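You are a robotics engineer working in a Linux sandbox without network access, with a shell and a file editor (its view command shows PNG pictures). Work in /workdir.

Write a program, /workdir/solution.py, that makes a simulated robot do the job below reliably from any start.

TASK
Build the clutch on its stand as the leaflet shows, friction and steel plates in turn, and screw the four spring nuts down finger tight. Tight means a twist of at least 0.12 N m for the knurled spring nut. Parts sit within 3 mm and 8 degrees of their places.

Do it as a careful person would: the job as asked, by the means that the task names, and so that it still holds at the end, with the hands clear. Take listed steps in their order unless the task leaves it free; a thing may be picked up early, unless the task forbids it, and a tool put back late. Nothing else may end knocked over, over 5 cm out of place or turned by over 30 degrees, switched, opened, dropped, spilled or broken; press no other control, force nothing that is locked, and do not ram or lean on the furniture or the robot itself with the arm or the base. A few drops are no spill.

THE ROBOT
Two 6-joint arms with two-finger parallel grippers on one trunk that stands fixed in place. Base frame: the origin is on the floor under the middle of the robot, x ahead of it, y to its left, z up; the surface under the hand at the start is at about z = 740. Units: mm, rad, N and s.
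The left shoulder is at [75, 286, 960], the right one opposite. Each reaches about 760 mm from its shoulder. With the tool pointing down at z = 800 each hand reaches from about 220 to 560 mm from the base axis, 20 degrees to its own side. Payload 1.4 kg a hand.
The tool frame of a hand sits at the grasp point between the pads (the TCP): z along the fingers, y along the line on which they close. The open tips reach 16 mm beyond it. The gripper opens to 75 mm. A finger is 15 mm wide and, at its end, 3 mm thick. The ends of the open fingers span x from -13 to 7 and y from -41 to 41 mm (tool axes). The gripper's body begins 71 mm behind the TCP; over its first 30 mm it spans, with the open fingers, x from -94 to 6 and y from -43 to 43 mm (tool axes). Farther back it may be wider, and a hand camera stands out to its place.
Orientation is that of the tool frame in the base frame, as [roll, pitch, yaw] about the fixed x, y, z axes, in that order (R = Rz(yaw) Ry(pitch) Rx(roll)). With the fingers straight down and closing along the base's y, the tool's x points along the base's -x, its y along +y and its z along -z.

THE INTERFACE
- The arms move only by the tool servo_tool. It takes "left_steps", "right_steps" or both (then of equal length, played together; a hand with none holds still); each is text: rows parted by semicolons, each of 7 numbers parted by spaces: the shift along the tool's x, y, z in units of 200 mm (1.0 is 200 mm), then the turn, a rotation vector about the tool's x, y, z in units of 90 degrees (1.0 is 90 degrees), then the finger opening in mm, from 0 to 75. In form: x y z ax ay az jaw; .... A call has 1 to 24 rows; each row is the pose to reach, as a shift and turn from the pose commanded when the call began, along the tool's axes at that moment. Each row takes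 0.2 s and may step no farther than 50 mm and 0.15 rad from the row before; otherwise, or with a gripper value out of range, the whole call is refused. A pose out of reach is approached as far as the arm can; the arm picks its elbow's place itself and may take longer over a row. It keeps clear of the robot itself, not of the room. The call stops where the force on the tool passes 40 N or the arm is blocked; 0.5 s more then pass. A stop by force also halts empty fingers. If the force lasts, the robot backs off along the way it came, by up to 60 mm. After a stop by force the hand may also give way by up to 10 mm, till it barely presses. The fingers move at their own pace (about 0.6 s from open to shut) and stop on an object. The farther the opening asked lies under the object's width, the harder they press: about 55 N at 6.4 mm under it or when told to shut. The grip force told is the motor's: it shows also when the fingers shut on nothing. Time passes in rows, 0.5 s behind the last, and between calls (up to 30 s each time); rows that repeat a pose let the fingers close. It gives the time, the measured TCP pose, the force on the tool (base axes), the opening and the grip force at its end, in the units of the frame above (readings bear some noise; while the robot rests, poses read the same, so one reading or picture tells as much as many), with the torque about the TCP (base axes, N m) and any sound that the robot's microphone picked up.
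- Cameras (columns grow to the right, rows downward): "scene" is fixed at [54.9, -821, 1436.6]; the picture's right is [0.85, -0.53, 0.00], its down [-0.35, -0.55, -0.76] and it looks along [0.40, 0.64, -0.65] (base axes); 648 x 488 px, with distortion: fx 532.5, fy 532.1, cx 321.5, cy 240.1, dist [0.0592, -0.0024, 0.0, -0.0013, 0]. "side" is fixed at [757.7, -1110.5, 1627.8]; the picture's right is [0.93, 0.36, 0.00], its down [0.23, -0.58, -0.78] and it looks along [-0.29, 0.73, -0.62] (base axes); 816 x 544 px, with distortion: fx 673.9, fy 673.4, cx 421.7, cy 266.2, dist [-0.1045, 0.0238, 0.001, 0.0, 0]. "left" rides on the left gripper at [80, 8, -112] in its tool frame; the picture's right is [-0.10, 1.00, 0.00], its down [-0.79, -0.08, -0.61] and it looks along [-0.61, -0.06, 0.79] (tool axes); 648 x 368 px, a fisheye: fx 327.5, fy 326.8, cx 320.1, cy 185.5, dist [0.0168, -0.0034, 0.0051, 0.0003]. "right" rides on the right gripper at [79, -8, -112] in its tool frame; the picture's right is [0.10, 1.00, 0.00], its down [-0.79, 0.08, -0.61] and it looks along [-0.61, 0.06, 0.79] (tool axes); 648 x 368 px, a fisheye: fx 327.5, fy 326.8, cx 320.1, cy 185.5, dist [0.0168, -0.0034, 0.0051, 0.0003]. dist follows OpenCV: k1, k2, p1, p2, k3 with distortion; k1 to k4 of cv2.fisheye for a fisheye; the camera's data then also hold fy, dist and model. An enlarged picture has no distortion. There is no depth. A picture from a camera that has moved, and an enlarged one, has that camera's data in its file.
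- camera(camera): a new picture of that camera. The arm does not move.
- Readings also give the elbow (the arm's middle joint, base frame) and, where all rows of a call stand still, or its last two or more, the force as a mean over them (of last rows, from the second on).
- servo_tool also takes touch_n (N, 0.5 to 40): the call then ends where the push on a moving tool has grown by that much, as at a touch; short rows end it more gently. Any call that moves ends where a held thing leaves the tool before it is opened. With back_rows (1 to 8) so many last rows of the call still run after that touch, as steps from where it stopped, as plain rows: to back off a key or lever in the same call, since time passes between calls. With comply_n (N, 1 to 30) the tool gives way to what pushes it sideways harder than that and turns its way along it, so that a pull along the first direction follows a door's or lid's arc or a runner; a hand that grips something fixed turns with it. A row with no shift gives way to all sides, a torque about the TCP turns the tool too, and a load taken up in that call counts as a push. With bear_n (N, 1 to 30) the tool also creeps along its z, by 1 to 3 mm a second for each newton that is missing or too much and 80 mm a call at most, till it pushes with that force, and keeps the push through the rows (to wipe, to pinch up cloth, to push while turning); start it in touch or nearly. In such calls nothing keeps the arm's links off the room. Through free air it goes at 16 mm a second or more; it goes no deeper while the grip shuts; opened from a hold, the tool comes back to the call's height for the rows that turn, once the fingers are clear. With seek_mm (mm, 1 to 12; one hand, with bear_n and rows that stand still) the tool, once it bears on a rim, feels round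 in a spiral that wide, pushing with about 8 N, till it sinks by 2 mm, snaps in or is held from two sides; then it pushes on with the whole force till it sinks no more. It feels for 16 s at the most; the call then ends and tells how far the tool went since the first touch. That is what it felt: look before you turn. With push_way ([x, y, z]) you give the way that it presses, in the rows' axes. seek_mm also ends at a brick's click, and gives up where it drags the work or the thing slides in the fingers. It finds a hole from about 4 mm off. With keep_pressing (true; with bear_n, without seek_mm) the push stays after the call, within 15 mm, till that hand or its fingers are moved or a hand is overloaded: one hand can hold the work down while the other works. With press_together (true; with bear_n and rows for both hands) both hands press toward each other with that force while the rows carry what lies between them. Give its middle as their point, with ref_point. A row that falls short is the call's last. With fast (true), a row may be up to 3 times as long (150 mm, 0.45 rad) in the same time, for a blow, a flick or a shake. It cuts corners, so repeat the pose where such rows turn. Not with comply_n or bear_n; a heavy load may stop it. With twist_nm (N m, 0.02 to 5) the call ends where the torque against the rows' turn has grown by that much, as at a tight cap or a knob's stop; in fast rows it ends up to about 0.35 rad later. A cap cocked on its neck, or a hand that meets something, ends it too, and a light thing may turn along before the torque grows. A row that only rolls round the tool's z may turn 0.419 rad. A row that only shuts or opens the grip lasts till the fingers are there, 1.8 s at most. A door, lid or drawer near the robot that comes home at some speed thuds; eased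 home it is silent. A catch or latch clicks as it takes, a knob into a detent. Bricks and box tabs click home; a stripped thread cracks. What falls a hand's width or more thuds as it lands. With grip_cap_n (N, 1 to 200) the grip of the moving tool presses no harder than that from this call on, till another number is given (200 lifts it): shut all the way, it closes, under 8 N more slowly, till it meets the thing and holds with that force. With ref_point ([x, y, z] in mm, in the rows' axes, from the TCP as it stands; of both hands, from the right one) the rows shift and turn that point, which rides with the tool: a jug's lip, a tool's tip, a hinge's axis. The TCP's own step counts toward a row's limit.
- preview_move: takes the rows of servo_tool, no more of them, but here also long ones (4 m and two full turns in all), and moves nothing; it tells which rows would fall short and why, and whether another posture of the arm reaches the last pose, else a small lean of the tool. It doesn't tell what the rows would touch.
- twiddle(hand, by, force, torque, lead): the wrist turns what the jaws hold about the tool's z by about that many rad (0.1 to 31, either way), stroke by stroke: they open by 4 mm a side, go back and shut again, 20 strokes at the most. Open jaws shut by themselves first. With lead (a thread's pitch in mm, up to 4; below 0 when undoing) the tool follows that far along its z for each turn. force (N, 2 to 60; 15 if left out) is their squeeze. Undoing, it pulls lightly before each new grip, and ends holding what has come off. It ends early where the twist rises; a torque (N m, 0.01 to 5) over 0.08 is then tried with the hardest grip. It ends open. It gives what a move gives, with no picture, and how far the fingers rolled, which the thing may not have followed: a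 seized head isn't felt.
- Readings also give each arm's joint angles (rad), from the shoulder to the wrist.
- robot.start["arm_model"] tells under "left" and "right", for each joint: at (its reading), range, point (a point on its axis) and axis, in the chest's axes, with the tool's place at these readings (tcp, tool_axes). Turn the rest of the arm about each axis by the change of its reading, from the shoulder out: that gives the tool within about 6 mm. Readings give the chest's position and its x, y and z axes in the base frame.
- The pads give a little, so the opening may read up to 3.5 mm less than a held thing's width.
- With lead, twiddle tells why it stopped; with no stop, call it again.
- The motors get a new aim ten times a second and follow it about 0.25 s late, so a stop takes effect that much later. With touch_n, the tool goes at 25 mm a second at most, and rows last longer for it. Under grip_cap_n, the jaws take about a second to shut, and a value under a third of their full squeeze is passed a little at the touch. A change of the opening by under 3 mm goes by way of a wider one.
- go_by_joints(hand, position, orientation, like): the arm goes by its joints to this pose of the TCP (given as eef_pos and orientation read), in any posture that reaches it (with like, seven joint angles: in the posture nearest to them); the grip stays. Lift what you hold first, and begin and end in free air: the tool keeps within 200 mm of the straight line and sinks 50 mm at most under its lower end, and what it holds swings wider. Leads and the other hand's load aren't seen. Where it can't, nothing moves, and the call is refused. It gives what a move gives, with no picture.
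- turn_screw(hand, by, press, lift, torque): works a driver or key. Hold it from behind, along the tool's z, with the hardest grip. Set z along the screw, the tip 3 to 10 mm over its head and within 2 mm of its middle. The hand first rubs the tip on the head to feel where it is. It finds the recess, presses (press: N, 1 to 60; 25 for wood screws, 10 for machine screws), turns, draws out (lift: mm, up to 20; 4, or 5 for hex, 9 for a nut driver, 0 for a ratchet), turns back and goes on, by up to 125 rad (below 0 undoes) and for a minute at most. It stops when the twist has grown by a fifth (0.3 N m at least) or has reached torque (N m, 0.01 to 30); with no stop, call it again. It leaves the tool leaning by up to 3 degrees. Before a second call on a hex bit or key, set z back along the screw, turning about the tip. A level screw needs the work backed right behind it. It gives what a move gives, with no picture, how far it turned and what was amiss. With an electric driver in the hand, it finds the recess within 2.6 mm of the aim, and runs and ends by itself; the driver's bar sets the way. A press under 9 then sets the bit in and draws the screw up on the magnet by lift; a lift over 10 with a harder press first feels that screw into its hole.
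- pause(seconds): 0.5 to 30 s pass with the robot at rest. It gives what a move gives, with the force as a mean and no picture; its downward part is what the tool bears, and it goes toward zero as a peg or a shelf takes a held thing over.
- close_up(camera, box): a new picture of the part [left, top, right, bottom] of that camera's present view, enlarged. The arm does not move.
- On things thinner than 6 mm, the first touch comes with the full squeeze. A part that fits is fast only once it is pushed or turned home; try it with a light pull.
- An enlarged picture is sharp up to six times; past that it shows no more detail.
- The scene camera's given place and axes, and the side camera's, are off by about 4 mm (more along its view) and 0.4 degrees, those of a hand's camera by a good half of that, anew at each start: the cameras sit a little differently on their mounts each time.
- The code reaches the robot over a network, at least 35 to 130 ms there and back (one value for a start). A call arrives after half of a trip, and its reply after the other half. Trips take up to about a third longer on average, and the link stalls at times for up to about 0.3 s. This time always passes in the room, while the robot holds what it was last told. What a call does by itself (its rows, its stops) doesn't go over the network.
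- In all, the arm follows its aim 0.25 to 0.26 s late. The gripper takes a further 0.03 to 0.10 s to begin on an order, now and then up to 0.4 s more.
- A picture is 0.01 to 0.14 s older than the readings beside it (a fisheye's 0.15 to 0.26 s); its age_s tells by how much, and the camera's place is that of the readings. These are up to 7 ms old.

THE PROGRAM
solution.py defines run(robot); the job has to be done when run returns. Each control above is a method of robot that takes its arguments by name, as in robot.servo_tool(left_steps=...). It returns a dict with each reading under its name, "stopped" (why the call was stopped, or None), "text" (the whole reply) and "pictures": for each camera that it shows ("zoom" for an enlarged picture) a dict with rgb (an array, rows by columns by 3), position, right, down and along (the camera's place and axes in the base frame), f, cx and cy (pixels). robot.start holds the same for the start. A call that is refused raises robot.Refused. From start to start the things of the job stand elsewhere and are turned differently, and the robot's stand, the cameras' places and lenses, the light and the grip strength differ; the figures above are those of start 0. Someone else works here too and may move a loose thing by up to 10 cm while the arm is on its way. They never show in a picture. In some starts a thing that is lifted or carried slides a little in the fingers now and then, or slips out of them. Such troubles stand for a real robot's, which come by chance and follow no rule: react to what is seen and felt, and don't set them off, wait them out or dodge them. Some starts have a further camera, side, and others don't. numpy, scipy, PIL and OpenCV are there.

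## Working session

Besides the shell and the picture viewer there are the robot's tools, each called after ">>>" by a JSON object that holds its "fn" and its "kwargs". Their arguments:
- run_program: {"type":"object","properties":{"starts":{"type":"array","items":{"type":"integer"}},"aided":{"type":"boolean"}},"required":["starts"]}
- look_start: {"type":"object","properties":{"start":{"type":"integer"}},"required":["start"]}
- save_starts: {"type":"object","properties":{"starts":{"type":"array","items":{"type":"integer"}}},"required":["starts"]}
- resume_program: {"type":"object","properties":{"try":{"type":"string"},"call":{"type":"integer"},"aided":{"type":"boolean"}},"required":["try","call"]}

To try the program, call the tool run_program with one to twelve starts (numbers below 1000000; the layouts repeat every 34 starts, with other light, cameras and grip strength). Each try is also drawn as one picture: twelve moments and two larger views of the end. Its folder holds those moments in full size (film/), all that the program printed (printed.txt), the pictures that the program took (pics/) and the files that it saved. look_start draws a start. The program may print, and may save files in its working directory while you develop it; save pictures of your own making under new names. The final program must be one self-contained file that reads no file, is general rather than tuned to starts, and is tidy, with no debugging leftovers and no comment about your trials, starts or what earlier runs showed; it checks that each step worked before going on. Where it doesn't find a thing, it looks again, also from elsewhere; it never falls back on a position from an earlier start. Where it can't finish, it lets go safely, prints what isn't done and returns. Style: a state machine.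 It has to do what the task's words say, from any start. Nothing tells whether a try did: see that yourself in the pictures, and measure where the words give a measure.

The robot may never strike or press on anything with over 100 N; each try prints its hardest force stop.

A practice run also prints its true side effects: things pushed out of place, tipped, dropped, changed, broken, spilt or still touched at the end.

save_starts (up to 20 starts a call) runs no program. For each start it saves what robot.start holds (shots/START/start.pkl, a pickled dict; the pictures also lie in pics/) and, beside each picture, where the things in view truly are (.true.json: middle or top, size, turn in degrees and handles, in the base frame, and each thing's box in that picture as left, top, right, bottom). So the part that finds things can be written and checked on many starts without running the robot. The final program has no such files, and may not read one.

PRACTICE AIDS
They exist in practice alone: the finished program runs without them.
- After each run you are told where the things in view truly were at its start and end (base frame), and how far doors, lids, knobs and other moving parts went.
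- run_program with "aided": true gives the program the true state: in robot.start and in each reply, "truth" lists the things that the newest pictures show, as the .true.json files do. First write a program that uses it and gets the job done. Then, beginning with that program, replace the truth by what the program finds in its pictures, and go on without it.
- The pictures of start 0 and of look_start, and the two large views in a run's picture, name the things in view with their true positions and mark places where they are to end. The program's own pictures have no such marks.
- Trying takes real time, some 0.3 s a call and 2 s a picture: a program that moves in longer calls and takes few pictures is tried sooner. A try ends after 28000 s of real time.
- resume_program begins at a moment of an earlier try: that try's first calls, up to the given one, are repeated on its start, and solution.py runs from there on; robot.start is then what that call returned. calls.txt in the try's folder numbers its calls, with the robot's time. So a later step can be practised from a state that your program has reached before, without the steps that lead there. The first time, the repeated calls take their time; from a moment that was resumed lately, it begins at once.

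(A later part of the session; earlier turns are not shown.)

```bash
cd /workdir; ls runs | tail -5; ./st 038_start5; ./lg 038_start5 574 1057 | cut -c1-200 | head -300
```

```text
036_start29
036_start5
036_start7
037_start5
038_start5
== 038_start5
[589] #14 stage; [613] #14 stage; [694] #15 [733] stopped: stopped in row 10 (right hand): the torque grew by the amount asked; the commanded pose is now ; [694] #15 stroke jaw 0 stopped in row 10 (right hand): the torque grew by the amount asked; the commanded pose is now th; [778] #16 [819] stopped: stopped in row 5 (right hand): the torque grew by the amount asked; the commanded pose is now t; [778] #16 stroke jaw 0 stopped in row 5 (right hand): the torque grew by the amount asked; the commanded pose is now the; [859] #17 [899] stopped: stopped in row 7 (right hand): the torque grew by the amount asked; the commanded pose is now t; [859] #17 stroke jaw 0 stopped in row 7 (right hand): the torque grew by the amount asked; the commanded pose is now the; [917] #18 Fit: a pose is out of reach; [922] #18 stage; [965] #18 [1004] stopped: stopped in row 6 (right hand): the torque grew by the amount asked; the commanded pose is now ; [965] #18 stroke jaw 0 stopped in row 6 (right hand): the torque grew by the amount asked; the commanded pose is now the; [1055] #20 The clutch is built and its four nuts are tight.; [1055] #20 END built 20 calls 1057 t 2008 wall 2124 cpu 101
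[574] t0 w1 #14 LOOK right spring[-245. -178. -19.] t89 y-8 m0.50 r13 yaw -8 tilt -12 w15 stage TRUE [-244. -176. -29.] y91 t90
 L577 look<advance m=0.36 n=156 [-2.6 0.1 -2.3 0.2 -0.4 -0.1]
 L577 found spring[-246. -178. -20.] t88 y1 m0.55
[577] t1009 w12 #14 PICK right spring[-246. -178. -20.] t88 y1 m0.55 r13 yaw 1 tilt -12 w15 stage TRUE [-244. -176. -29.] y91 t90
 L580 part m=0.40 n=351 [-0.1 0.4 3.1]
 L582 part m=0.00 n=0 [0. 0. 0.]
 sink left 0.0 [-0.2 1. 4.8]
 L589 hold [0.2 -0.4 0.8 124. 0.4 5. ] tilt 87.6 open 13.5 sq 51 TRUE [-243. -176. 17.] y91 t90
[589] t1028 w36 #14 STAGE
 let go at [-98.7 -208.1 -8.5] tilt 91 [0.4 -0.3 0.9]
[598] t1046 w84 #14 LOOK right spring[-89. -210. -9.] t91 y-13 m0.55 r19 yaw -13 tilt 45 w15 stage
 L600 look<advance m=0.00 n=0 [0. 0. 0. 0. 0. 0.]
 L600 found spring[-88. -210. -8.] t90 y164 m0.51
[600] t1049 w90 #14 PICK right spring[-88. -210. -8.] t90 y164 m0.51 r19 yaw -16 tilt 45 w15 stage TRUE [-87. -209. -19.] y77 t90
 L603 part m=0.31 n=261 [-2.2 0.8 2.3]
 L605 part m=0.36 n=264 [5.8 -2.4 -0.7]
 L607 part m=0.39 n=265 [0.5 0.1 0.3]
 sink left 0.1 [-1.1 -0.1 1.3]
 L613 hold [0.1 1.3 -0.1 -143.4 41. 0.1] tilt 89.9 open 13.3 sq 57 TRUE [-88. -210. 26.] y77 t90
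[613] t1071 w123 #14 STAGE
 let go at [-90.5 -210.8 -14. ] tilt 14 [-0.5 0.4 1.5]
[622] t1091 w156 #14 LOOK right spring[-91. -208. -6.] t0 y-104 m0.51 r28 yaw 15 tilt 15 w15
 L624 look<advance m=0.00 n=0 [0. 0. 0. 0. 0. 0.]
 L624 found spring[-88. -214. -7.] t0 y3 m0.70
[624] t1096 w164 #14 PICK right spring[-88. -214. -7.] t0 y3 m0.70 r28 yaw 15 tilt 15 w15 TRUE [-87. -212. -16.] y-38 t0
 L627 part m=0.36 n=291 [1.7 2.1 -1. ]
 L629 part m=0.31 n=321 [-1.1 -0.1 1.3]
 sink left -1.0 [-0.8 0.9 0.7]
 L635 hold [-0.5 1.7 0.8 -0.2 -0.3 120. ] tilt 0.8 open 13.9 sq 47 TRUE [-87. -210. 30.] y-40 t1
[635] t1114 w183 #14 FIT
 L638 hold [0. -0. -0.3 -0.4 -0.2 -30. ] tilt 0.4 open 13.9 sq 47 TRUE [16. -20. 87.] y-42 t1
 L639 see_site<fit m=0.32 n=2566 [1. 0.5 1.2 0.2 -0.1 -0. ] held [17. -18.9 85.2] TRUE [16. -20. 87.] y-42 t1
 mate basket [0. 0. -0.3] [1. 0. 9.5] y-90 t0 hub [-0. -0. 90.4] [0. 0. 19.8] y1 t0 releas [-0. -0. 31.] [1. -1. 47.] y106 t0
 L644 line_up<enter m=0.30 n=2606 [-0.2 -0.9 0. -0.1 0.1 0. ] held [19.2 -18.2 75. ] TRUE [18. -21. 77.] y-12 t0
 lined up [18.9 -18.7 71.8] [0.3 0.5 3.2 0.1 -0.5 0.1]
 sink left 0.5 [-1.4 0.4 0.9]
 lower left [0.7 1.4 -0.8] [-0.7 0.3 0.9]
 L651 enter<fit m=0.31 n=2287 [-0.3 -0.6 0.1 -0. 0.1 0. ] held [19.6 -16.4 50.2] TRUE [19. -19. 52.] y-12 t0
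 let go at [19.6 -16.4 50.2] tilt 0 [0.1 0.8 1. ]
[653] t1141 w239 #14 CHECK
 L655 see_site<check m=0.25 n=2209 [0.2 -0.6 0.3 -0.4 -0.2 -0. ]
 mate basket [0.2 -0.9 -0. ] [1. 0. 9.5] y-90 t0 hub [-0.4 0.5 92.1] [0. 0. 19.8] y1 t0 releas [-0.4 0.5 32.6] [-1. 1. 47.] y105 t0
 L655 placed m=0.43 n=103 [1.7 -2.1 -0.3 0.5 -1.7 0. ] TRUE [20. -19. 42.] y-12 t0
 L657 see_site<check m=0.27 n=2243 [-0.5 0.9 1.4 -0.1 0.1 -0. ]
 mate basket [0.2 -0.7 0.4] [1. 0. 9.5] y-90 t0 hub [-0.5 0.2 91. ] [0. 0. 19.8] y1 t0 releas [-0.5 0.2 31.5] [-1. 1. 47.] y105 t0
 L657 placed m=0.47 n=102 [2.3 1.9 -1.3 2.4 -1.5 -0.4] TRUE [20. -19. 42.] y-12 t0
 L659 see_site<check m=0.33 n=1836 [1.4 -1.2 0.6 -0.1 -0.5 0. ]
 mate basket [0.5 -0.7 -0. ] [1. 0. 9.5] y-90 t0 hub [-0.5 0.2 91.1] [0. 0. 19.8] y1 t0 releas [-0.5 0.2 31.7] [-1. 1. 47.] y105 t0
 L659 placed m=0.47 n=104 [1.4 -1.9 -0.1 -0.8 -1.6 0.4] TRUE [20. -19. 42.] y-12 t0
[659] t1153 w257 #15 LOOK right spring_nut[-87. 0. -11.] t0 y5 m0.67 r27 yaw 75 tilt 15 w16 TRUE [-86. -1. -16.9] y134 t0
 L661 look<advance m=0.25 n=631 [-1.5 -0.6 0.7 -0.3 0.3 -0.6]
 L661 found spring_nut[-114. -37. -10.] t0 y-8 m0.58; spring_nut[-86. -1. -11.] t0 y-2 m0.66
[661] t1163 w269 #15 PICK right spring_nut[-86. -1. -11.] t0 y-2 m0.66 r27 yaw 75 tilt 15 w16 TRUE [-86. -1. -16.9] y134 t0
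 L664 part m=0.42 n=205 [-0.1 1.5 -1.2]
 L666 part m=0.41 n=245 [-0.2 0.5 0.4]
 sink left 1.0 [-1.6 -0.9 3.3]
 L673 hold [-1.2 0.1 0.5 -0.4 0.1 0. ] tilt 0.2 open 14.8 sq 47 TRUE [-87. -1. 28.1] y132 t1
[673] t1184 w307 #15 FIT
 L676 hold [-0.1 -0. 0.1 0.1 -0. 0. ] tilt 0.1 open 14.8 sq 48 TRUE [-22. 19. 88.1] y76 t0
 L677 see_site<fit m=0.34 n=2589 [0.1 0.5 1.1 -0.3 -0.1 0. ] held [-20.3 18.5 86.5] TRUE [-22. 19. 88.1] y76 t0
 mate basket [0.5 -0.7 0. ] [1. 0. 9.5] y-90 t0 hub [-0.4 0.3 90.7] [0. 0. 19.8] y1 t0 releas [-0.4 0.3 31.2] [-1. 1. 47.] y105 t0
 L681 line_up<enter m=0.31 n=2588 [-0.4 0.4 0.2 -0. -0.1 -0. ] held [-17.2 19.5 75.9] TRUE [-18. 19. 77.1] y110 t1
 L683 line_up<enter m=0.30 n=2597 [-1. -0.9 -0.1 -0.1 0.1 -0. ] held [-17.3 19.3 74.4] TRUE [-19. 18. 76.1] y110 t1
 L685 line_up<enter m=0.31 n=2579 [0.9 0.7 -0.1 -0. -0.1 -0. ] held [-18.7 19.7 74.9] TRUE [-20. 19. 76.1] y110 t1
 lined up [-19.4 18.8 71.8] [0.7 0.9 3.1 0.2 -0.5 0. ]
 sink left 1.0 [-0.7 -1.5 0.6]
 L690 enter<fit m=0.31 n=1988 [0.7 -0.3 -0.1 0.1 -0. -0. ] held [-17.6 17.6 69.4] TRUE [-19. 19. 71.1] y40 t1
 let go at [-17.6 17.6 69.4] tilt 0 [-0.3 -0.8 -1.4]
[692] t1214 w361 #15 CHECK
 L694 see_site<check m=0.31 n=2480 [-0.1 1.3 1.5 -0. -0.1 0. ]
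 mate basket [0.6 -0.7 0. ] [1. 0. 9.5] y-90 t0 hub [-0.4 0.3 90.8] [0. 0. 19.8] y1 t0 releas [-0.4 0.3 31.3] [-1. 1. 47.] y105 t0
 L694 placed m=0.48 n=264 [0.9 -1.1 6.6 -0.1 0.6 -0. ] TRUE [-19. 18. 67.1] y40 t0
[694] t1216 w365 #15 SCREW
 L697 see_site<straddle m=0.33 n=2833 [-0.6 0.5 1.1 -0.2 0. -0. ]
 mate basket [0.6 -0.7 -0.1] [1. 0. 9.5] y-90 t0 hub [-0.4 0.3 90.8] [0. 0. 19.8] y1 t0 releas [-0.4 0.3 31.3] [-1. 1. 47.] y105 t0
 L699 straddle<screw m=0.30 n=2660 [-0.2 0.6 0.1 -0. 0. 0. ]
 stroke jaw 14 None yaw -52 of 98..-52 [0.6 -0.9 -3.5] open 15.3 sq 18 tz -0.01 [0.9 -0.1 1.5]
 stroke jaw 14 None yaw -52 of 98..-52 [1.1 -1.1 -2.9] open 15.0 sq 12 tz 0.02 [2.5 0.2 -0.1]
 stroke jaw 14 None yaw -52 of 98..-52 [0.5 -0.4 -2.1] open 15.2 sq 17 tz 0.07 [-0.2 -0.3 0.1]
 stroke jaw 14 None yaw -52 of 98..-52 [0.9 -0.5 -2. ] open 15.3 sq 17 tz 0.05 [2.5 0. 0.7]
 stroke jaw 14 None yaw -52 of 98..-52 [0.6 -0.6 -1.6] open 15.0 sq 11 tz 0.03 [0.3 -0.2 1.3]
 stroke jaw 14 None yaw -52 of 98..-52 [0.9 -0.2 -2. ] open 15.4 sq 17 tz 0.03 [2.4 -0.5 0.1]
 stroke jaw 14 None yaw -52 of 98..-52 [1. -1. -1.5] open 15.3 sq 12 tz 0.04 [1.1 0. -0.6]
 stroke jaw 14 None yaw -52 of 98..-52 [0.5 -0.2 -0.9] open 15.1 sq 11 tz 0.02 [1.7 0.9 0.8]
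 stroke jaw 14 None yaw -52 of 98..-52 [1. -1.1 -0.8] open 15.2 sq 12 tz 0.07 [3.5 0.6 0.9]
 stroke jaw 14 None yaw -52 of 98..-52 [0.4 -0.6 -1.5] open 15.3 sq 12 tz 0.06 [1.5 0.6 0.3]
 stroke jaw 14 None yaw -52 of 98..-52 [0.8 -0.4 -1.6] open 15.2 sq 12 tz 0.00 [1.9 0.6 0.7]
 stroke jaw 14 None yaw -52 of 98..-52 [0.2 0.2 -1.9] open 15.0 sq 11 tz 0.04 [2.2 -0.1 -0.7]
 stroke jaw 14 None yaw -52 of 98..-52 [0.3 -0.3 -1. ] open 15.6 sq 13 tz 0.01 [3.2 0.2 0.5]
 stroke jaw 14 None yaw -52 of 98..-52 [0.4 -0.1 -3. ] open 15.6 sq 11 tz 0.03 [2.7 -1. 0.5]
 stroke jaw 14 None yaw -52 of 98..-52 [2.7 -1.3 0.2] open 14.9 sq 14 tz 0.04 [1.9 -1.4 -1.2]
 [733] stopped: stopped in row 10 (right hand): the torque grew by the amount asked; the commanded pose is now the measured one
 stroke jaw 0 stopped in row 10 (right hand): the torque grew by the amount asked; the commanded pose is now the measured one yaw 66 of 98..8 [2.2 1.2 -0.8] open 14.7 sq 
[735] t1330 w706 #15 CHECK
 L737 see_site<check m=0.25 n=2550 [0.1 0.1 1.7 0.1 0. 0. ]
 mate basket [0.3 -0.2 -4. ] [0. -1. 9.5] y-94 t0 hub [-0.3 0.1 86.1] [0. 0. 19.8] y-4 t0 releas [-0.3 0.1 26.7] [0. 0. 47.] y100 t0
 L737 placed m=0.44 n=215 [0.2 0.1 0.6 -0.2 0.6 -0. ] TRUE [-17. 20. 61.1] y28 t0
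[737] t1332 w715 #16 LOOK right spring_nut[-114. -37. -10.] t0 y-8 m0.58 r27 yaw -45 tilt 15 w16
 L739 look<advance m=0.28 n=443 [-0.9 -0. -1.2 0. -0.5 -0.4]
 L739 found spring_nut[-114. -36. -11.] t0 y3 m0.65; lifter_pin[-45. -128. -7.] t0 y-1 m0.74
[739] t1342 w728 #16 PICK right spring_nut[-114. -36. -11.] t0 y3 m0.65 r27 yaw -45 tilt 15 w16
 L742 part m=0.48 n=245 [0.6 -1.2 -0.2]
 L745 part m=0.48 n=259 [-0.4 -0.1 1.4]
 sink left 0.2 [0. 0.2 2.3]
 L751 hold [-0.1 -0.1 -0.2 0.1 0.1 0. ] tilt 0.5 open 14.7 sq 53
[751] t1365 w751 #16 FIT
 L754 hold [-0. -0. -0. -0.1 0.2 0. ] tilt 0.6 open 14.7 sq 52 TRUE [-17. 20. 61.1] y28 t0
 L755 see_site<fit m=0.37 n=2204 [0.6 -0.4 1.5 -0. -0.2 -0. ] held [17.7 17.1 84.3] TRUE [-17. 20. 61.1] y28 t0
 mate basket [0.2 -0.3 -4.4] [0. -1. 9.5] y-94 t0 hub [-0.2 0.1 86. ] [0. 0. 19.8] y-4 t0 releas [-0.2 0.1 26.6] [0. 0. 47.] y100 t0
 L760 line_up<enter m=0.34 n=2167 [-0.8 0.1 0. -0.1 -0. 0. ] held [21.5 17.5 73.4] TRUE [-17. 20. 61.1] y28 t0
 L762 line_up<enter m=0.34 n=2186 [-0.9 -0. 0.4 -0.1 0.1 0. ] held [20.4 16.7 74.4] TRUE [-17. 20. 61.1] y28 t0
 L764 line_up<enter m=0.34 n=2194 [0.8 1. -0.4 -0.1 -0.1 0. ] held [20.6 16.6 76.1] TRUE [-17. 20. 61.1] y28 t0
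 L766 line_up<enter m=0.34 n=2174 [-0.2 -0. 0.1 -0. -0. 0. ] held [20.6 17. 75.8] TRUE [-17. 20. 61.1] y28 t0
 L768 line_up<enter m=0.34 n=2160 [0.8 -0.1 0.9 0. -0. 0. ] held [19.7 17.8 75.1] TRUE [-17. 20. 61.1] y28 t0
 L770 line_up<enter m=0.34 n=2161 [-0. -0.4 -0.7 -0. -0.1 0. ] held [21. 17.9 76.6] TRUE [-17. 20. 61.1] y28 t0
 lined up [19.8 17.5 71.8] [1.3 0.4 4.8 0.3 -0.4 0. ]
 sink left 0.3 [-1.5 -0.7 -0.3]
 L774 enter<fit m=0.34 n=2418 [0.4 -0.8 -0.5 0.1 0. -0. ] held [21.5 17.2 65.9] TRUE [-17. 20. 61.1] y28 t1
 let go at [21.5 17.2 65.9] tilt 0 [-1.4 -1.3 -1.1]
[776] t1404 w817 #16 CHECK
 L778 see_site<check m=0.32 n=1981 [0.4 0.4 2. 0. -0.3 -0. ]
 mate basket [0.2 -0.3 -4.6] [0. -1. 9.5] y-94 t0 hub [-0.2 0.1 85.9] [0. 0. 19.8] y-4 t0 releas [-0.2 0.1 26.5] [0. 0. 47.] y100 t0
 L778 placed m=0.47 n=264 [0.6 0.1 6.4 0.4 0.2 -0. ]
[778] t1406 w821 #16 SCREW
 L781 see_site<straddle m=0.40 n=2738 [0.4 -0.1 1.6 -0.1 0. -0. ]
 mate basket [0.4 -0.1 -4.1] [0. -1. 9.5] y-94 t0 hub [-0.2 0.1 85.8] [0. 0. 19.8] y-4 t0 releas [-0.2 0.1 26.3] [0. 0. 47.] y100 t0
 L784 straddle<screw m=0.37 n=2608 [-0.4 0.7 0.3 -0.1 -0. 0. ]
 stroke jaw 14 None yaw -54 of 95..-55 [1.1 -0.6 -2.3] open 15.4 sq 11 tz 0.02 [1.2 0.8 -0.6]
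 stroke jaw 14 None yaw -54 of 95..-55 [-0.1 0.2 -3.1] open 15.4 sq 17 tz 0.01 [2.7 0.4 0.3]
 stroke jaw 14 None yaw -54 of 95..-55 [0.8 -0.7 -1.6] open 15.3 sq 11 tz 0.03 [2.5 0.5 -0.6]
 stroke jaw 14 None yaw -54 of 95..-55 [0.1 -0.5 -3.2] open 15.3 sq 11 tz 0.02 [1.7 -0.3 0. ]
 stroke jaw 14 None yaw -54 of 95..-55 [0.3 -0.4 -1.1] open 15.4 sq 12 tz 0.04 [3.9 0.4 1.4]
 stroke jaw 14 None yaw -54 of 95..-55 [0.8 -0.3 -2.6] open 15.3 sq 17 tz 0.03 [1.5 0.6 -0.2]
 stroke jaw 14 None yaw -54 of 95..-55 [-0.3 -0. -3.4] open 15.3 sq 11 tz 0.04 [-0.1 -0.5 -0.2]
 stroke jaw 14 None yaw -54 of 95..-55 [0. -0.3 -3.1] open 15.4 sq 17 tz 0.01 [2.3 0.4 -0.5]
 stroke jaw 14 None yaw -54 of 95..-55 [-0.2 0.9 -1.8] open 15.3 sq 17 tz 0.01 [3.5 -0.1 -0.2]
 stroke jaw 14 None yaw -54 of 95..-55 [-0.1 -0.1 -1.6] open 15.3 sq 11 tz 0.04 [2. 0.6 0.6]
 stroke jaw 14 None yaw -54 of 95..-55 [0.5 -0.3 -1.4] open 15.5 sq 12 tz 0.01 [3. 0.1 0.6]
 stroke jaw 14 None yaw -54 of 95..-55 [1.1 -0.6 -1.4] open 15.5 sq 12 tz 0.03 [1.2 -0.5 -0.2]
 stroke jaw 14 None yaw -54 of 95..-55 [0.2 -0. -1.8] open 15.5 sq 12 tz 0.05 [2.5 0.3 -0.4]
 stroke jaw 14 None yaw -54 of 95..-55 [0. -0.4 -2.1] open 14.9 sq 10 tz 0.13 [-0.9 -0.2 -1.8]
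 stroke jaw 14 None yaw -54 of 95..-55 [1.8 -2.2 -0.8] open 15.1 sq 16 tz 0.07 [2.4 0.5 0.7]
 [819] stopped: stopped in row 5 (right hand): the torque grew by the amount asked; the commanded pose is now the measured one
 stroke jaw 0 stopped in row 5 (right hand): the torque grew by the amount asked; the commanded pose is now the measured one yaw 82 of 95..5 [0.2 0.3 -2.4] open 14.6 sq 5
[821] t1521 w1175 #16 CHECK
 L823 see_site<check m=0.33 n=1992 [0.5 -0.1 1.9 -0.2 0.2 -0. ]
 mate basket [0.4 -0.2 -4.5] [0. -1. 9.5] y-94 t0 hub [-0.2 0.1 85.6] [0. 0. 19.8] y-4 t0 releas [-0.2 0.1 26.1] [0. 0. 47.] y100 t0
 L823 placed m=0.48 n=199 [0.6 0.4 0.4 0.2 -0.8 0. ]
[823] t1524 w1184 #17 LOOK right spring_nut[-258. 60. -21.] t0 y2 m0.69 r26 yaw -0 tilt -12 w16
 L825 look<advance m=0.34 n=99 [-2. 0. 1.2 0. 0.4 -0.4]
 L825 found spring_nut[-257. 64. -20.] t0 y2 m0.62; spring_nut[-242. 24. -21.] t0 y-4 m0.64
[825] t1533 w1199 #17 PICK right spring_nut[-257. 64. -20.] t0 y2 m0.62 r26 yaw 0 tilt -12 w16
 L828 part m=0.44 n=192 [-0.4 1.2 -2.5]
 L830 part m=0.00 n=0 [0. 0. 0.]
 sink left 2.8 [0.2 -0.8 7.1]
 L837 hold [0.4 -0.8 0.5 -0.1 0.1 -0. ] tilt 0.8 open 14.6 sq 49 TRUE [-241. 25. -26.9] y-3 t0
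[837] t1556 w1220 #17 FIT
 L840 hold [-0.1 -0.3 0.6 -0.7 -0.2 -0. ] tilt 0.8 open 14.6 sq 49 TRUE [-17. 20. 61.1] y28 t0
 L841 see_site<fit m=0.35 n=2135 [-2.2 -1.3 1.3 -0.5 -0.1 0. ] held [-18.6 -16.6 86.5] TRUE [-17. 20. 61.1] y28 t0
 mate basket [0.3 -0.3 -4.2] [0. -1. 9.5] y-94 t0 hub [-0.1 0.1 86.1] [0. 0. 19.8] y-4 t0 releas [-0.1 0.1 26.7] [0. 0. 47.] y100 t0
 L845 line_up<enter m=0.32 n=2353 [0.8 -0.8 0.3 -0. -0. 0. ] held [-19.8 -15.7 74.5] TRUE [-17. 20. 61.1] y28 t0
 L847 line_up<enter m=0.32 n=2334 [0.1 0.1 -0.2 -0. -0.1 0. ] held [-19.9 -17.4 74.6] TRUE [-17. 20. 61.1] y28 t0
 L849 line_up<enter m=0.32 n=2384 [0.1 0. -0. -0. -0.1 0. ] held [-19.3 -16.1 75.3] TRUE [-17. 20. 61.1] y28 t0
 L851 line_up<enter m=0.31 n=2373 [-0.5 -0. -0.1 -0. -0. 0. ] held [-19.4 -16.8 75.4] TRUE [-17. 20. 61.1] y28 t0
 lined up [-20.1 -17.3 71.8] [0.6 0.6 3.6 0.3 -0.2 -0. ]
 sink left -0.2 [-0.9 0.5 0.9]
 L855 enter<fit m=0.33 n=1884 [-0.2 0.5 0.1 0.1 0.1 -0. ] held [-19.1 -16.7 68.7] TRUE [-17. 20. 61.1] y28 t0
 let go at [-19.1 -16.7 68.7] tilt 0 [-2.5 -1.4 0.3]
[857] t1587 w1272 #17 CHECK
 L859 see_site<check m=0.28 n=2872 [-0.6 -0.5 0.5 0. -0.2 0. ]
 mate basket [0.4 -0.3 -4.1] [0. -1. 9.5] y-94 t0 hub [-0.1 0.1 85.7] [0. 0. 19.8] y-4 t0 releas [-0.1 0.1 26.3] [0. 0. 47.] y100 t0
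 L859 placed m=0.47 n=263 [0.5 -0. 6.7 -1. 0.1 0.1]
[859] t1590 w1277 #17 SCREW
 L862 see_site<straddle m=0.34 n=2664 [-1. 0.1 0.7 -0.1 0.1 0. ]
 mate basket [0.4 -0.3 -4. ] [0. -1. 9.5] y-94 t0 hub [-0.2 0.1 86.1] [0. 0. 19.8] y-4 t0 releas [-0.2 0.1 26.7] [0. 0. 47.] y100 t0
 L864 straddle<screw m=0.30 n=2459 [-0.1 -1. -0.1 0.1 0.1 -0. ]
 stroke jaw 14 None yaw -57 of 93..-57 [-0.8 2.1 -1.6] open 15.7 sq 16 tz 0.07 [0.9 0.6 0.6]
 stroke jaw 14 None yaw -57 of 93..-57 [-0.8 2.5 -1.4] open 15.3 sq 17 tz 0.02 [1.7 1. -0.2]
 stroke jaw 14 None yaw -57 of 93..-57 [-0.3 2.1 -1.2] open 15.2 sq 12 tz 0.01 [1.4 0.2 0.3]
 stroke jaw 14 None yaw -57 of 93..-57 [-0.1 1.7 -1.7] open 15.3 sq 17 tz 0.02 [0.7 0.9 -0.3]
 stroke jaw 14 None yaw -57 of 93..-57 [-0.5 1.9 -1.3] open 15.4 sq 17 tz 0.01 [0.9 0.4 0.2]
 stroke jaw 14 None yaw -57 of 93..-57 [0.1 1.7 -0.9] open 15.1 sq 10 tz 0.02 [0.1 0.8 0.4]
 stroke jaw 14 None yaw -57 of 93..-57 [-0.6 2.6 -2.5] open 15.6 sq 16 tz 0.02 [1.7 0.2 -0.6]
 stroke jaw 14 None yaw -57 of 93..-57 [-0.6 2.3 -2.6] open 15.8 sq 17 tz 0.03 [0.6 0.3 -0.6]
 stroke jaw 14 None yaw -57 of 93..-57 [-0.4 1.9 -1.6] open 15.7 sq 11 tz 0.06 [2. 0. 0.2]
 stroke jaw 14 None yaw -57 of 93..-57 [-0.9 1.9 -1.2] open 15.3 sq 11 tz 0.00 [0. -0.8 -0.3]
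 stroke jaw 14 None yaw -57 of 93..-57 [-0.8 2. -1.4] open 15.5 sq 12 tz 0.05 [0.3 -0.4 -0.3]
 stroke jaw 14 None yaw -57 of 93..-57 [0.4 1.1 -1.5] open 15.5 sq 11 tz 0.04 [3.1 1.1 0.3]
 stroke jaw 14 None yaw -57 of 93..-57 [-0.5 2.1 -2.1] open 15.2 sq 11 tz 0.02 [1.9 -0.1 0.6]
 stroke jaw 14 None yaw -57 of 93..-57 [0.5 1.2 -2.5] open 15.3 sq 12 tz 0.00 [1.7 -0.7 0.3]
 stroke jaw 14 None yaw -57 of 93..-57 [0.4 0.5 -2.1] open 15.1 sq 16 tz 0.06 [3. 0.4 -0.4]
 stroke jaw 14 None yaw -57 of 93..-57 [0.7 0.1 -1.1] open 15.2 sq 16 tz 0.09 [3.2 0.4 0.5]
 [899] stopped: stopped in row 7 (right hand): the torque grew by the amount asked; the commanded pose is now the measured one
 stroke jaw 0 stopped in row 7 (right hand): the torque grew by the amount asked; the commanded pose is now the measured one yaw 74 of 93..3 [0.3 0.9 -2.5] open 14.8 sq 5
[901] t1705 w1541 #17 CHECK
 L903 see_site<check m=0.31 n=2878 [-0.3 -0.8 2. -0.2 0.4 0. ]
 mate basket [0.3 -0.4 -3.6] [0. -1. 9.5] y-93 t0 hub [-0.2 0.1 86.1] [0. 0. 19.8] y-3 t0 releas [-0.2 0.1 26.7] [0. 0. 47.] y101 t0
 L903 placed m=0.42 n=197 [0.4 0.2 -0.1 0.9 -0.3 -0.1]
[903] t1708 w1548 #18 LOOK right spring_nut[-242. 24. -21.] t0 y-4 m0.64 r23 yaw -0 tilt -12 w16 TRUE [-241. 25. -26.9] y-3 t0
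 L905 look<advance m=0.44 n=110 [-4.5 0. 4.6 0. 1. -0.2]
 L905 found spring_nut[-242. 24. -21.] t1 y-2 m0.61
[905] t1715 w1558 #18 PICK right spring_nut[-242. 24. -21.] t1 y-2 m0.61 r23 yaw -0 tilt -12 w16 TRUE [-241. 25. -26.9] y-3 t0
 L908 part m=0.37 n=250 [1.2 0.6 -5.3]
 L910 part m=0.33 n=103 [0.7 -0.8 0.5]
 sink left -0.5 [-1. -0.8 1. ]
 L917 hold [-0.1 -0.8 -0.3 -0.7 0.6 0. ] tilt 0.6 open 14.5 sq 54 TRUE [-240. 25. 20.1] y-4 t1
[917] t1736 w1577 #18 FIT
 L920 hold [-0.1 0.1 0. 0.2 0.1 0. ] tilt 0.4 open 14.5 sq 53 TRUE [17. -19. 89.1] y-65 t0
 L921 see_site<fit m=0.46 n=2476 [-0.5 -0.4 1.1 0.2 0.1 0.1] held [16.7 -19.3 86.9] TRUE [17. -19. 89.1] y-65 t0
 mate basket [0.1 -0.4 -3.8] [0. -1. 9.5] y-93 t0 hub [-0.2 0.1 86.4] [0. 0. 19.8] y-3 t0 releas [-0.2 0.1 27. ] [0. 0. 47.] y101 t0
Fit: a pose is out of reach
[921] t1742 w1587 #18 RECOVER
[922] t1744 w1589 #18 STAGE
 let go at [1.3 -163.9 -16.3] tilt 2 [-0.9 0.2 0.7]
[931] t1763 w1616 #18 LOOK right spring_nut[1. -164. -10.] t0 y-6 m0.61 r28 yaw 0 tilt 15 w16
 L933 look<advance m=0.54 n=45 [0.5 0. 0.1 -0. -0. 0.2]
 L933 found spring_nut[2. -164. -10.] t0 y-5 m0.59; lifter_pin[-46. -128. -7.] t0 y2 m0.69
[933] t1766 w1620 #18 PICK right spring_nut[2. -164. -10.] t0 y-5 m0.59 r28 yaw -0 tilt 15 w16 TRUE [2. -162. -16.9] y-7 t0
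 L936 part m=0.38 n=209 [0.7 0. -0.4]
 L938 part m=0.39 n=260 [-0.6 -0.6 0.6]
 sink left 0.8 [0. 0.4 0.7]
 L944 hold [-0. 0. 0.3 0.1 0.2 0. ] tilt 0.3 open 14.5 sq 55 TRUE [1. -162. 29.1] y-7 t0
[944] t1783 w1639 #18 FIT
 L947 hold [-0. -0. 0.1 -0. -0.1 -0. ] tilt 0.2 open 14.5 sq 54 TRUE [15. -22. 87.1] y8 t0
 L948 see_site<fit m=0.35 n=2961 [0.6 -0. 1.4 -0.3 0.1 -0. ] held [15.9 -21.5 85.2] TRUE [15. -22. 87.1] y8 t0
 mate basket [0.2 -0.5 -3.6] [0. -1. 9.5] y-93 t0 hub [-0.1 0.2 86.4] [0. 0. 19.8] y-3 t0 releas [-0.1 0.2 27. ] [0. 0. 47.] y101 t0
 L952 line_up<enter m=0.32 n=2805 [-0.4 -0.1 -0.1 -0.1 -0. -0. ] held [18.2 -18.7 75.6] TRUE [18. -20. 77.1] y38 t0
 L954 line_up<enter m=0.32 n=2833 [-1.2 0.4 0.2 -0.1 0.1 -0. ] held [17.9 -20. 75.5] TRUE [17. -21. 77.1] y38 t0
 L956 line_up<enter m=0.31 n=2843 [1.2 -0.1 -0.1 0. -0. -0. ] held [18.6 -19.8 75.1] TRUE [18. -21. 76.1] y38 t1
 lined up [17.4 -19.7 71.8] [1.2 -0.1 3.3 0.2 -0.7 -0.1]
 sink left 1.1 [-1.4 -1.2 0.3]
 L961 enter<fit m=0.32 n=2305 [0.7 -1. -0.3 -0.1 0.1 -0. ] held [18.3 -20.3 66.1] TRUE [18. -20. 67.1] y-32 t1
 let go at [18.3 -20.3 66.1] tilt 0 [-0.6 -1.5 -1.6]
[963] t1812 w1687 #18 CHECK
 L965 see_site<check m=0.34 n=2450 [-0.2 -0. 2. -0.3 0.2 -0. ]
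 mate basket [0.2 -0.5 -3.5] [0. -1. 9.5] y-93 t0 hub [-0.2 0.1 85.9] [0. 0. 19.8] y-4 t0 releas [-0.2 0.1 26.5] [0. 0. 47.] y100 t0
 L965 placed m=0.48 n=264 [0.6 0.3 5.8 0.5 -0.1 -0. ] TRUE [17. -20. 67.1] y-32 t0
[965] t1814 w1691 #18 SCREW
 L968 see_site<straddle m=0.40 n=3398 [0.5 -0.5 1.6 -0.1 0.2 -0. ]
 mate basket [0.2 -0.5 -3.9] [0. -1. 9.5] y-93 t0 hub [-0.2 0. 85.7] [0. 0. 19.8] y-4 t0 releas [-0.2 0. 26.3] [0. 0. 47.] y100 t0
 L971 straddle<screw m=0.37 n=3273 [-0.4 0.4 -0.2 -0.1 0. 0. ]
 stroke jaw 14 None yaw -59 of 91..-59 [-0.4 0.8 -2.7] open 15.3 sq 18 tz 0.04 [2. 1. -0.2]
 stroke jaw 14 None yaw -58 of 91..-59 [-0.8 1.4 -3.2] open 15.4 sq 17 tz 0.05 [1.8 0.1 -0.1]
 stroke jaw 14 None yaw -59 of 91..-59 [-0.5 0.7 -1.9] open 15.5 sq 17 tz 0.06 [0. -0.2 -0.4]
 stroke jaw 14 None yaw -59 of 91..-59 [-0.6 0.9 -2.1] open 15.5 sq 12 tz 0.05 [0.9 0.1 0.4]
 stroke jaw 14 None yaw -59 of 91..-59 [-0.2 0.9 -2.6] open 15.6 sq 17 tz 0.04 [1.4 0.8 -0.4]
 stroke jaw 14 None yaw -59 of 91..-59 [-0.7 1.3 -4. ] open 15.6 sq 17 tz 0.05 [2.6 0.7 0.2]
 stroke jaw 14 None yaw -59 of 91..-59 [-1.2 1.6 -3.1] open 15.5 sq 11 tz 0.06 [1.6 1.9 -0.3]
 stroke jaw 14 None yaw -59 of 91..-59 [-0.8 0.8 -4.1] open 15.6 sq 12 tz 0.04 [2.7 0.5 0.7]
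 stroke jaw 14 None yaw -59 of 91..-59 [-0.9 1.1 -3.2] open 15.4 sq 17 tz 0.00 [1. -1.2 -1.4]
 stroke jaw 14 None yaw -58 of 91..-59 [-0.7 1.6 -4.6] open 15.4 sq 17 tz 0.05 [1.2 0.1 0.6]
 stroke jaw 14 None yaw -59 of 91..-59 [-0.9 1.2 -3.6] open 15.2 sq 11 tz 0.06 [1.8 0.2 0. ]
 stroke jaw 14 None yaw -59 of 91..-59 [-0.5 1. -3.3] open 15.3 sq 16 tz 0.02 [2.7 0.6 -0.2]
 stroke jaw 14 None yaw -58 of 91..-59 [0. 0.7 -4.5] open 15.4 sq 18 tz 0.02 [3. 0.2 0.8]
 stroke jaw 0 None yaw 1 of 91..1 [-1.6 0.6 -3.5] open 14.5 sq 58 tz 0.04 [1. 0.8 -0.2]
 stroke jaw 0 None yaw 2 of 91..1 [-0.2 0.5 -3.2] open 14.5 sq 58 tz 0.08 [3.2 0. 0.6]
 [1004] stopped: stopped in row 6 (right hand): the torque grew by the amount asked; the commanded pose is now the measured one
 stroke jaw 0 stopped in row 6 (right hand): the torque grew by the amount asked; the commanded pose is now the measured one yaw 74 of 91..1 [-0.1 1.2 -4. ] open 14.5 sq 
[1006] t1932 w2001 #18 CHECK
 L1008 see_site<check m=0.35 n=2467 [0.3 -0. 1.7 -0.4 0.4 -0. ]
 mate basket [0.3 -0.5 -4. ] [0. 0. 9.5] y-94 t0 hub [-0.3 -0. 85.4] [0. 0. 19.8] y-4 t0 releas [-0.3 -0. 26. ] [0. 0. 47.] y101 t0
 L1008 placed m=0.47 n=198 [0.6 0.4 0.1 0.4 -0.6 -0. ] TRUE [17. -20. 61.1] y12 t0
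[1008] t1935 w2006 #19 LOOK right lifter_pin[-46. -128. -7.] t0 y2 m0.69 r28 yaw -0 tilt 15 w18 TRUE [-46. -127. -15.2] y-121 t0
 L1010 look<advance m=0.21 n=117 [-1.2 -1.5 0.5 0.3 -0.1 0.6]
 L1010 found lifter_pin[-45. -126. -7.] t0 y-2 m0.72
[1010] t1940 w2013 #19 PICK right lifter_pin[-45. -126. -7.] t0 y-2 m0.72 r28 yaw 0 tilt 15 w18 TRUE [-46. -127. -15.2] y-121 t0
 L1013 part m=0.45 n=161 [0.4 -1.1 0.5]
 L1015 part m=0.41 n=140 [-0. 1. 0.]
 sink left -0.5 [-0.9 0.7 -0.5]
 L1021 hold [0.1 -0.3 0.3 -0.4 -0.3 0. ] tilt 0.8 open 16.7 sq 54 TRUE [-47. -127. 30.9] y-121 t0
[1021] t1956 w2033 #19 FIT
 L1024 hold [-0. 0. -0. 0.1 0.1 0. ] tilt 0.5 open 16.7 sq 54 TRUE [-3. -3. 86.8] y-79 t1
 L1025 see_site<fit m=0.33 n=2887 [0. 0.9 1.4 -0.3 0.2 0. ] held [-2.4 -2.5 84.9] TRUE [-2. -3. 86.8] y-79 t1
 mate basket [0.2 -0.4 -3.7] [0. 0. 9.5] y-94 t0 hub [-0.2 0.1 85.8] [0. 0. 19.8] y-4 t0 releas [-0.5 -0.2 26.4] [0. 0. 47.] y101 t0
 L1028 line_up<enter m=0.34 n=2779 [-0.5 -1.6 -0.2 0. -0. -0. ] held [1.6 1.8 58.5] TRUE [1. 1. 59.9] y-78 t1
 L1030 line_up<enter m=0.34 n=2719 [0.7 0.4 0.5 0. -0. -0. ] held [-1.2 -0.5 56.8] TRUE [-2. -1. 58.9] y-78 t1
 L1032 line_up<enter m=0.34 n=2732 [-0.1 -0.1 -0.2 -0. -0.1 -0. ] held [0.5 -0.2 57.4] TRUE [0. -1. 58.9] y-78 t0
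 lined up [-0.5 -0.2 55.2] [1. 0.1 2.2 0.2 -0.4 0. ]
 sink left 1.2 [-2. 0.1 0.3]
 lower left [-0.5 -0.2 7.5] [-0.3 -0.2 5.4]
 L1038 enter<fit m=0.34 n=2664 [-0. 0.4 -0.4 0.1 -0. -0. ] held [-0.9 -0.7 53.9] TRUE [-1. -2. 55.9] y-78 t1
 L1041 line_up<enter m=0.34 n=2771 [-1.5 0.8 0.5 -0.1 0.1 0.1] held [2.4 0.6 57.6] TRUE [1. -1. 58.9] y-79 t0
 L1043 line_up<enter m=0.34 n=2772 [1.1 -0.2 -0. -0. -0. 0. ] held [0.3 0.1 59.1] TRUE [0. -1. 60.9] y-79 t1
 L1045 line_up<enter m=0.34 n=2769 [-0.5 0. 0.2 0. 0.1 0. ] held [1.7 1.1 59.7] TRUE [0. 0. 61.9] y-79 t1
 lined up [0.4 0.7 55.2] [1.3 0.4 4.5 0.2 -0.6 -0.2]
 sink left -0.2 [-1.7 0.2 0.8]
 lower left [0. 0.1 0.8] [0.2 0.4 -0.2]
 L1051 enter<fit m=0.33 n=2635 [0.4 0.1 -0.3 0.1 -0.1 -0. ] held [0.2 0.7 46.9] TRUE [0. 0. 48.9] y-78 t1
 let go at [0.2 0.7 46.9] tilt 0 [0.1 0.5 -0.3]
[1053] t1999 w2115 #19 CHECK
 L1055 see_site<check m=0.33 n=2560 [0.6 0. 1.9 0.4 -0. -0. ]
 mate basket [0.1 -0.3 -3.8] [0. 0. 9.5] y-94 t0 hub [-0. 0.1 85.6] [0. 0. 19.8] y-4 t0 releas [-0.4 -0.2 26.1] [0. 0. 47.] y101 t0
 L1055 placed m=0.47 n=92 [-0.2 -0.2 -1.1 0.4 0.7 0. ] TRUE [0. 0. 44.9] y-78 t0
[1055] t2001 w2119 #20 FINISH
The clutch is built and its four nuts are tight.
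END built 20 calls 1057 t 2008 wall 2124 cpu 101
```

```bash
cd /workdir; wc -l src/*.py; ls runs/038_start5 | head -20
```

```text
   139 src/a_geometry.py
   235 src/b_shapes.py
   178 src/c_vision.py
   229 src/d_arm.py
   200 src/e_room.py
   235 src/f_finding.py
   291 src/g_plan.py
   144 src/h_rig.py
   230 src/i_hand.py
   320 src/j_job.py
  2201 total
L0577.jpg
L0577.pk
L0580.jpg
L0580.pk
L0582.jpg
L0582.pk
L0589.jpg
L0589.pk
L0600.jpg
L0600.pk
L0603.jpg
L0603.pk
L0605.jpg
L0605.pk
L0607.jpg
L0607.pk
L0613.jpg
L0613.pk
L0624.jpg
L0624.pk
```

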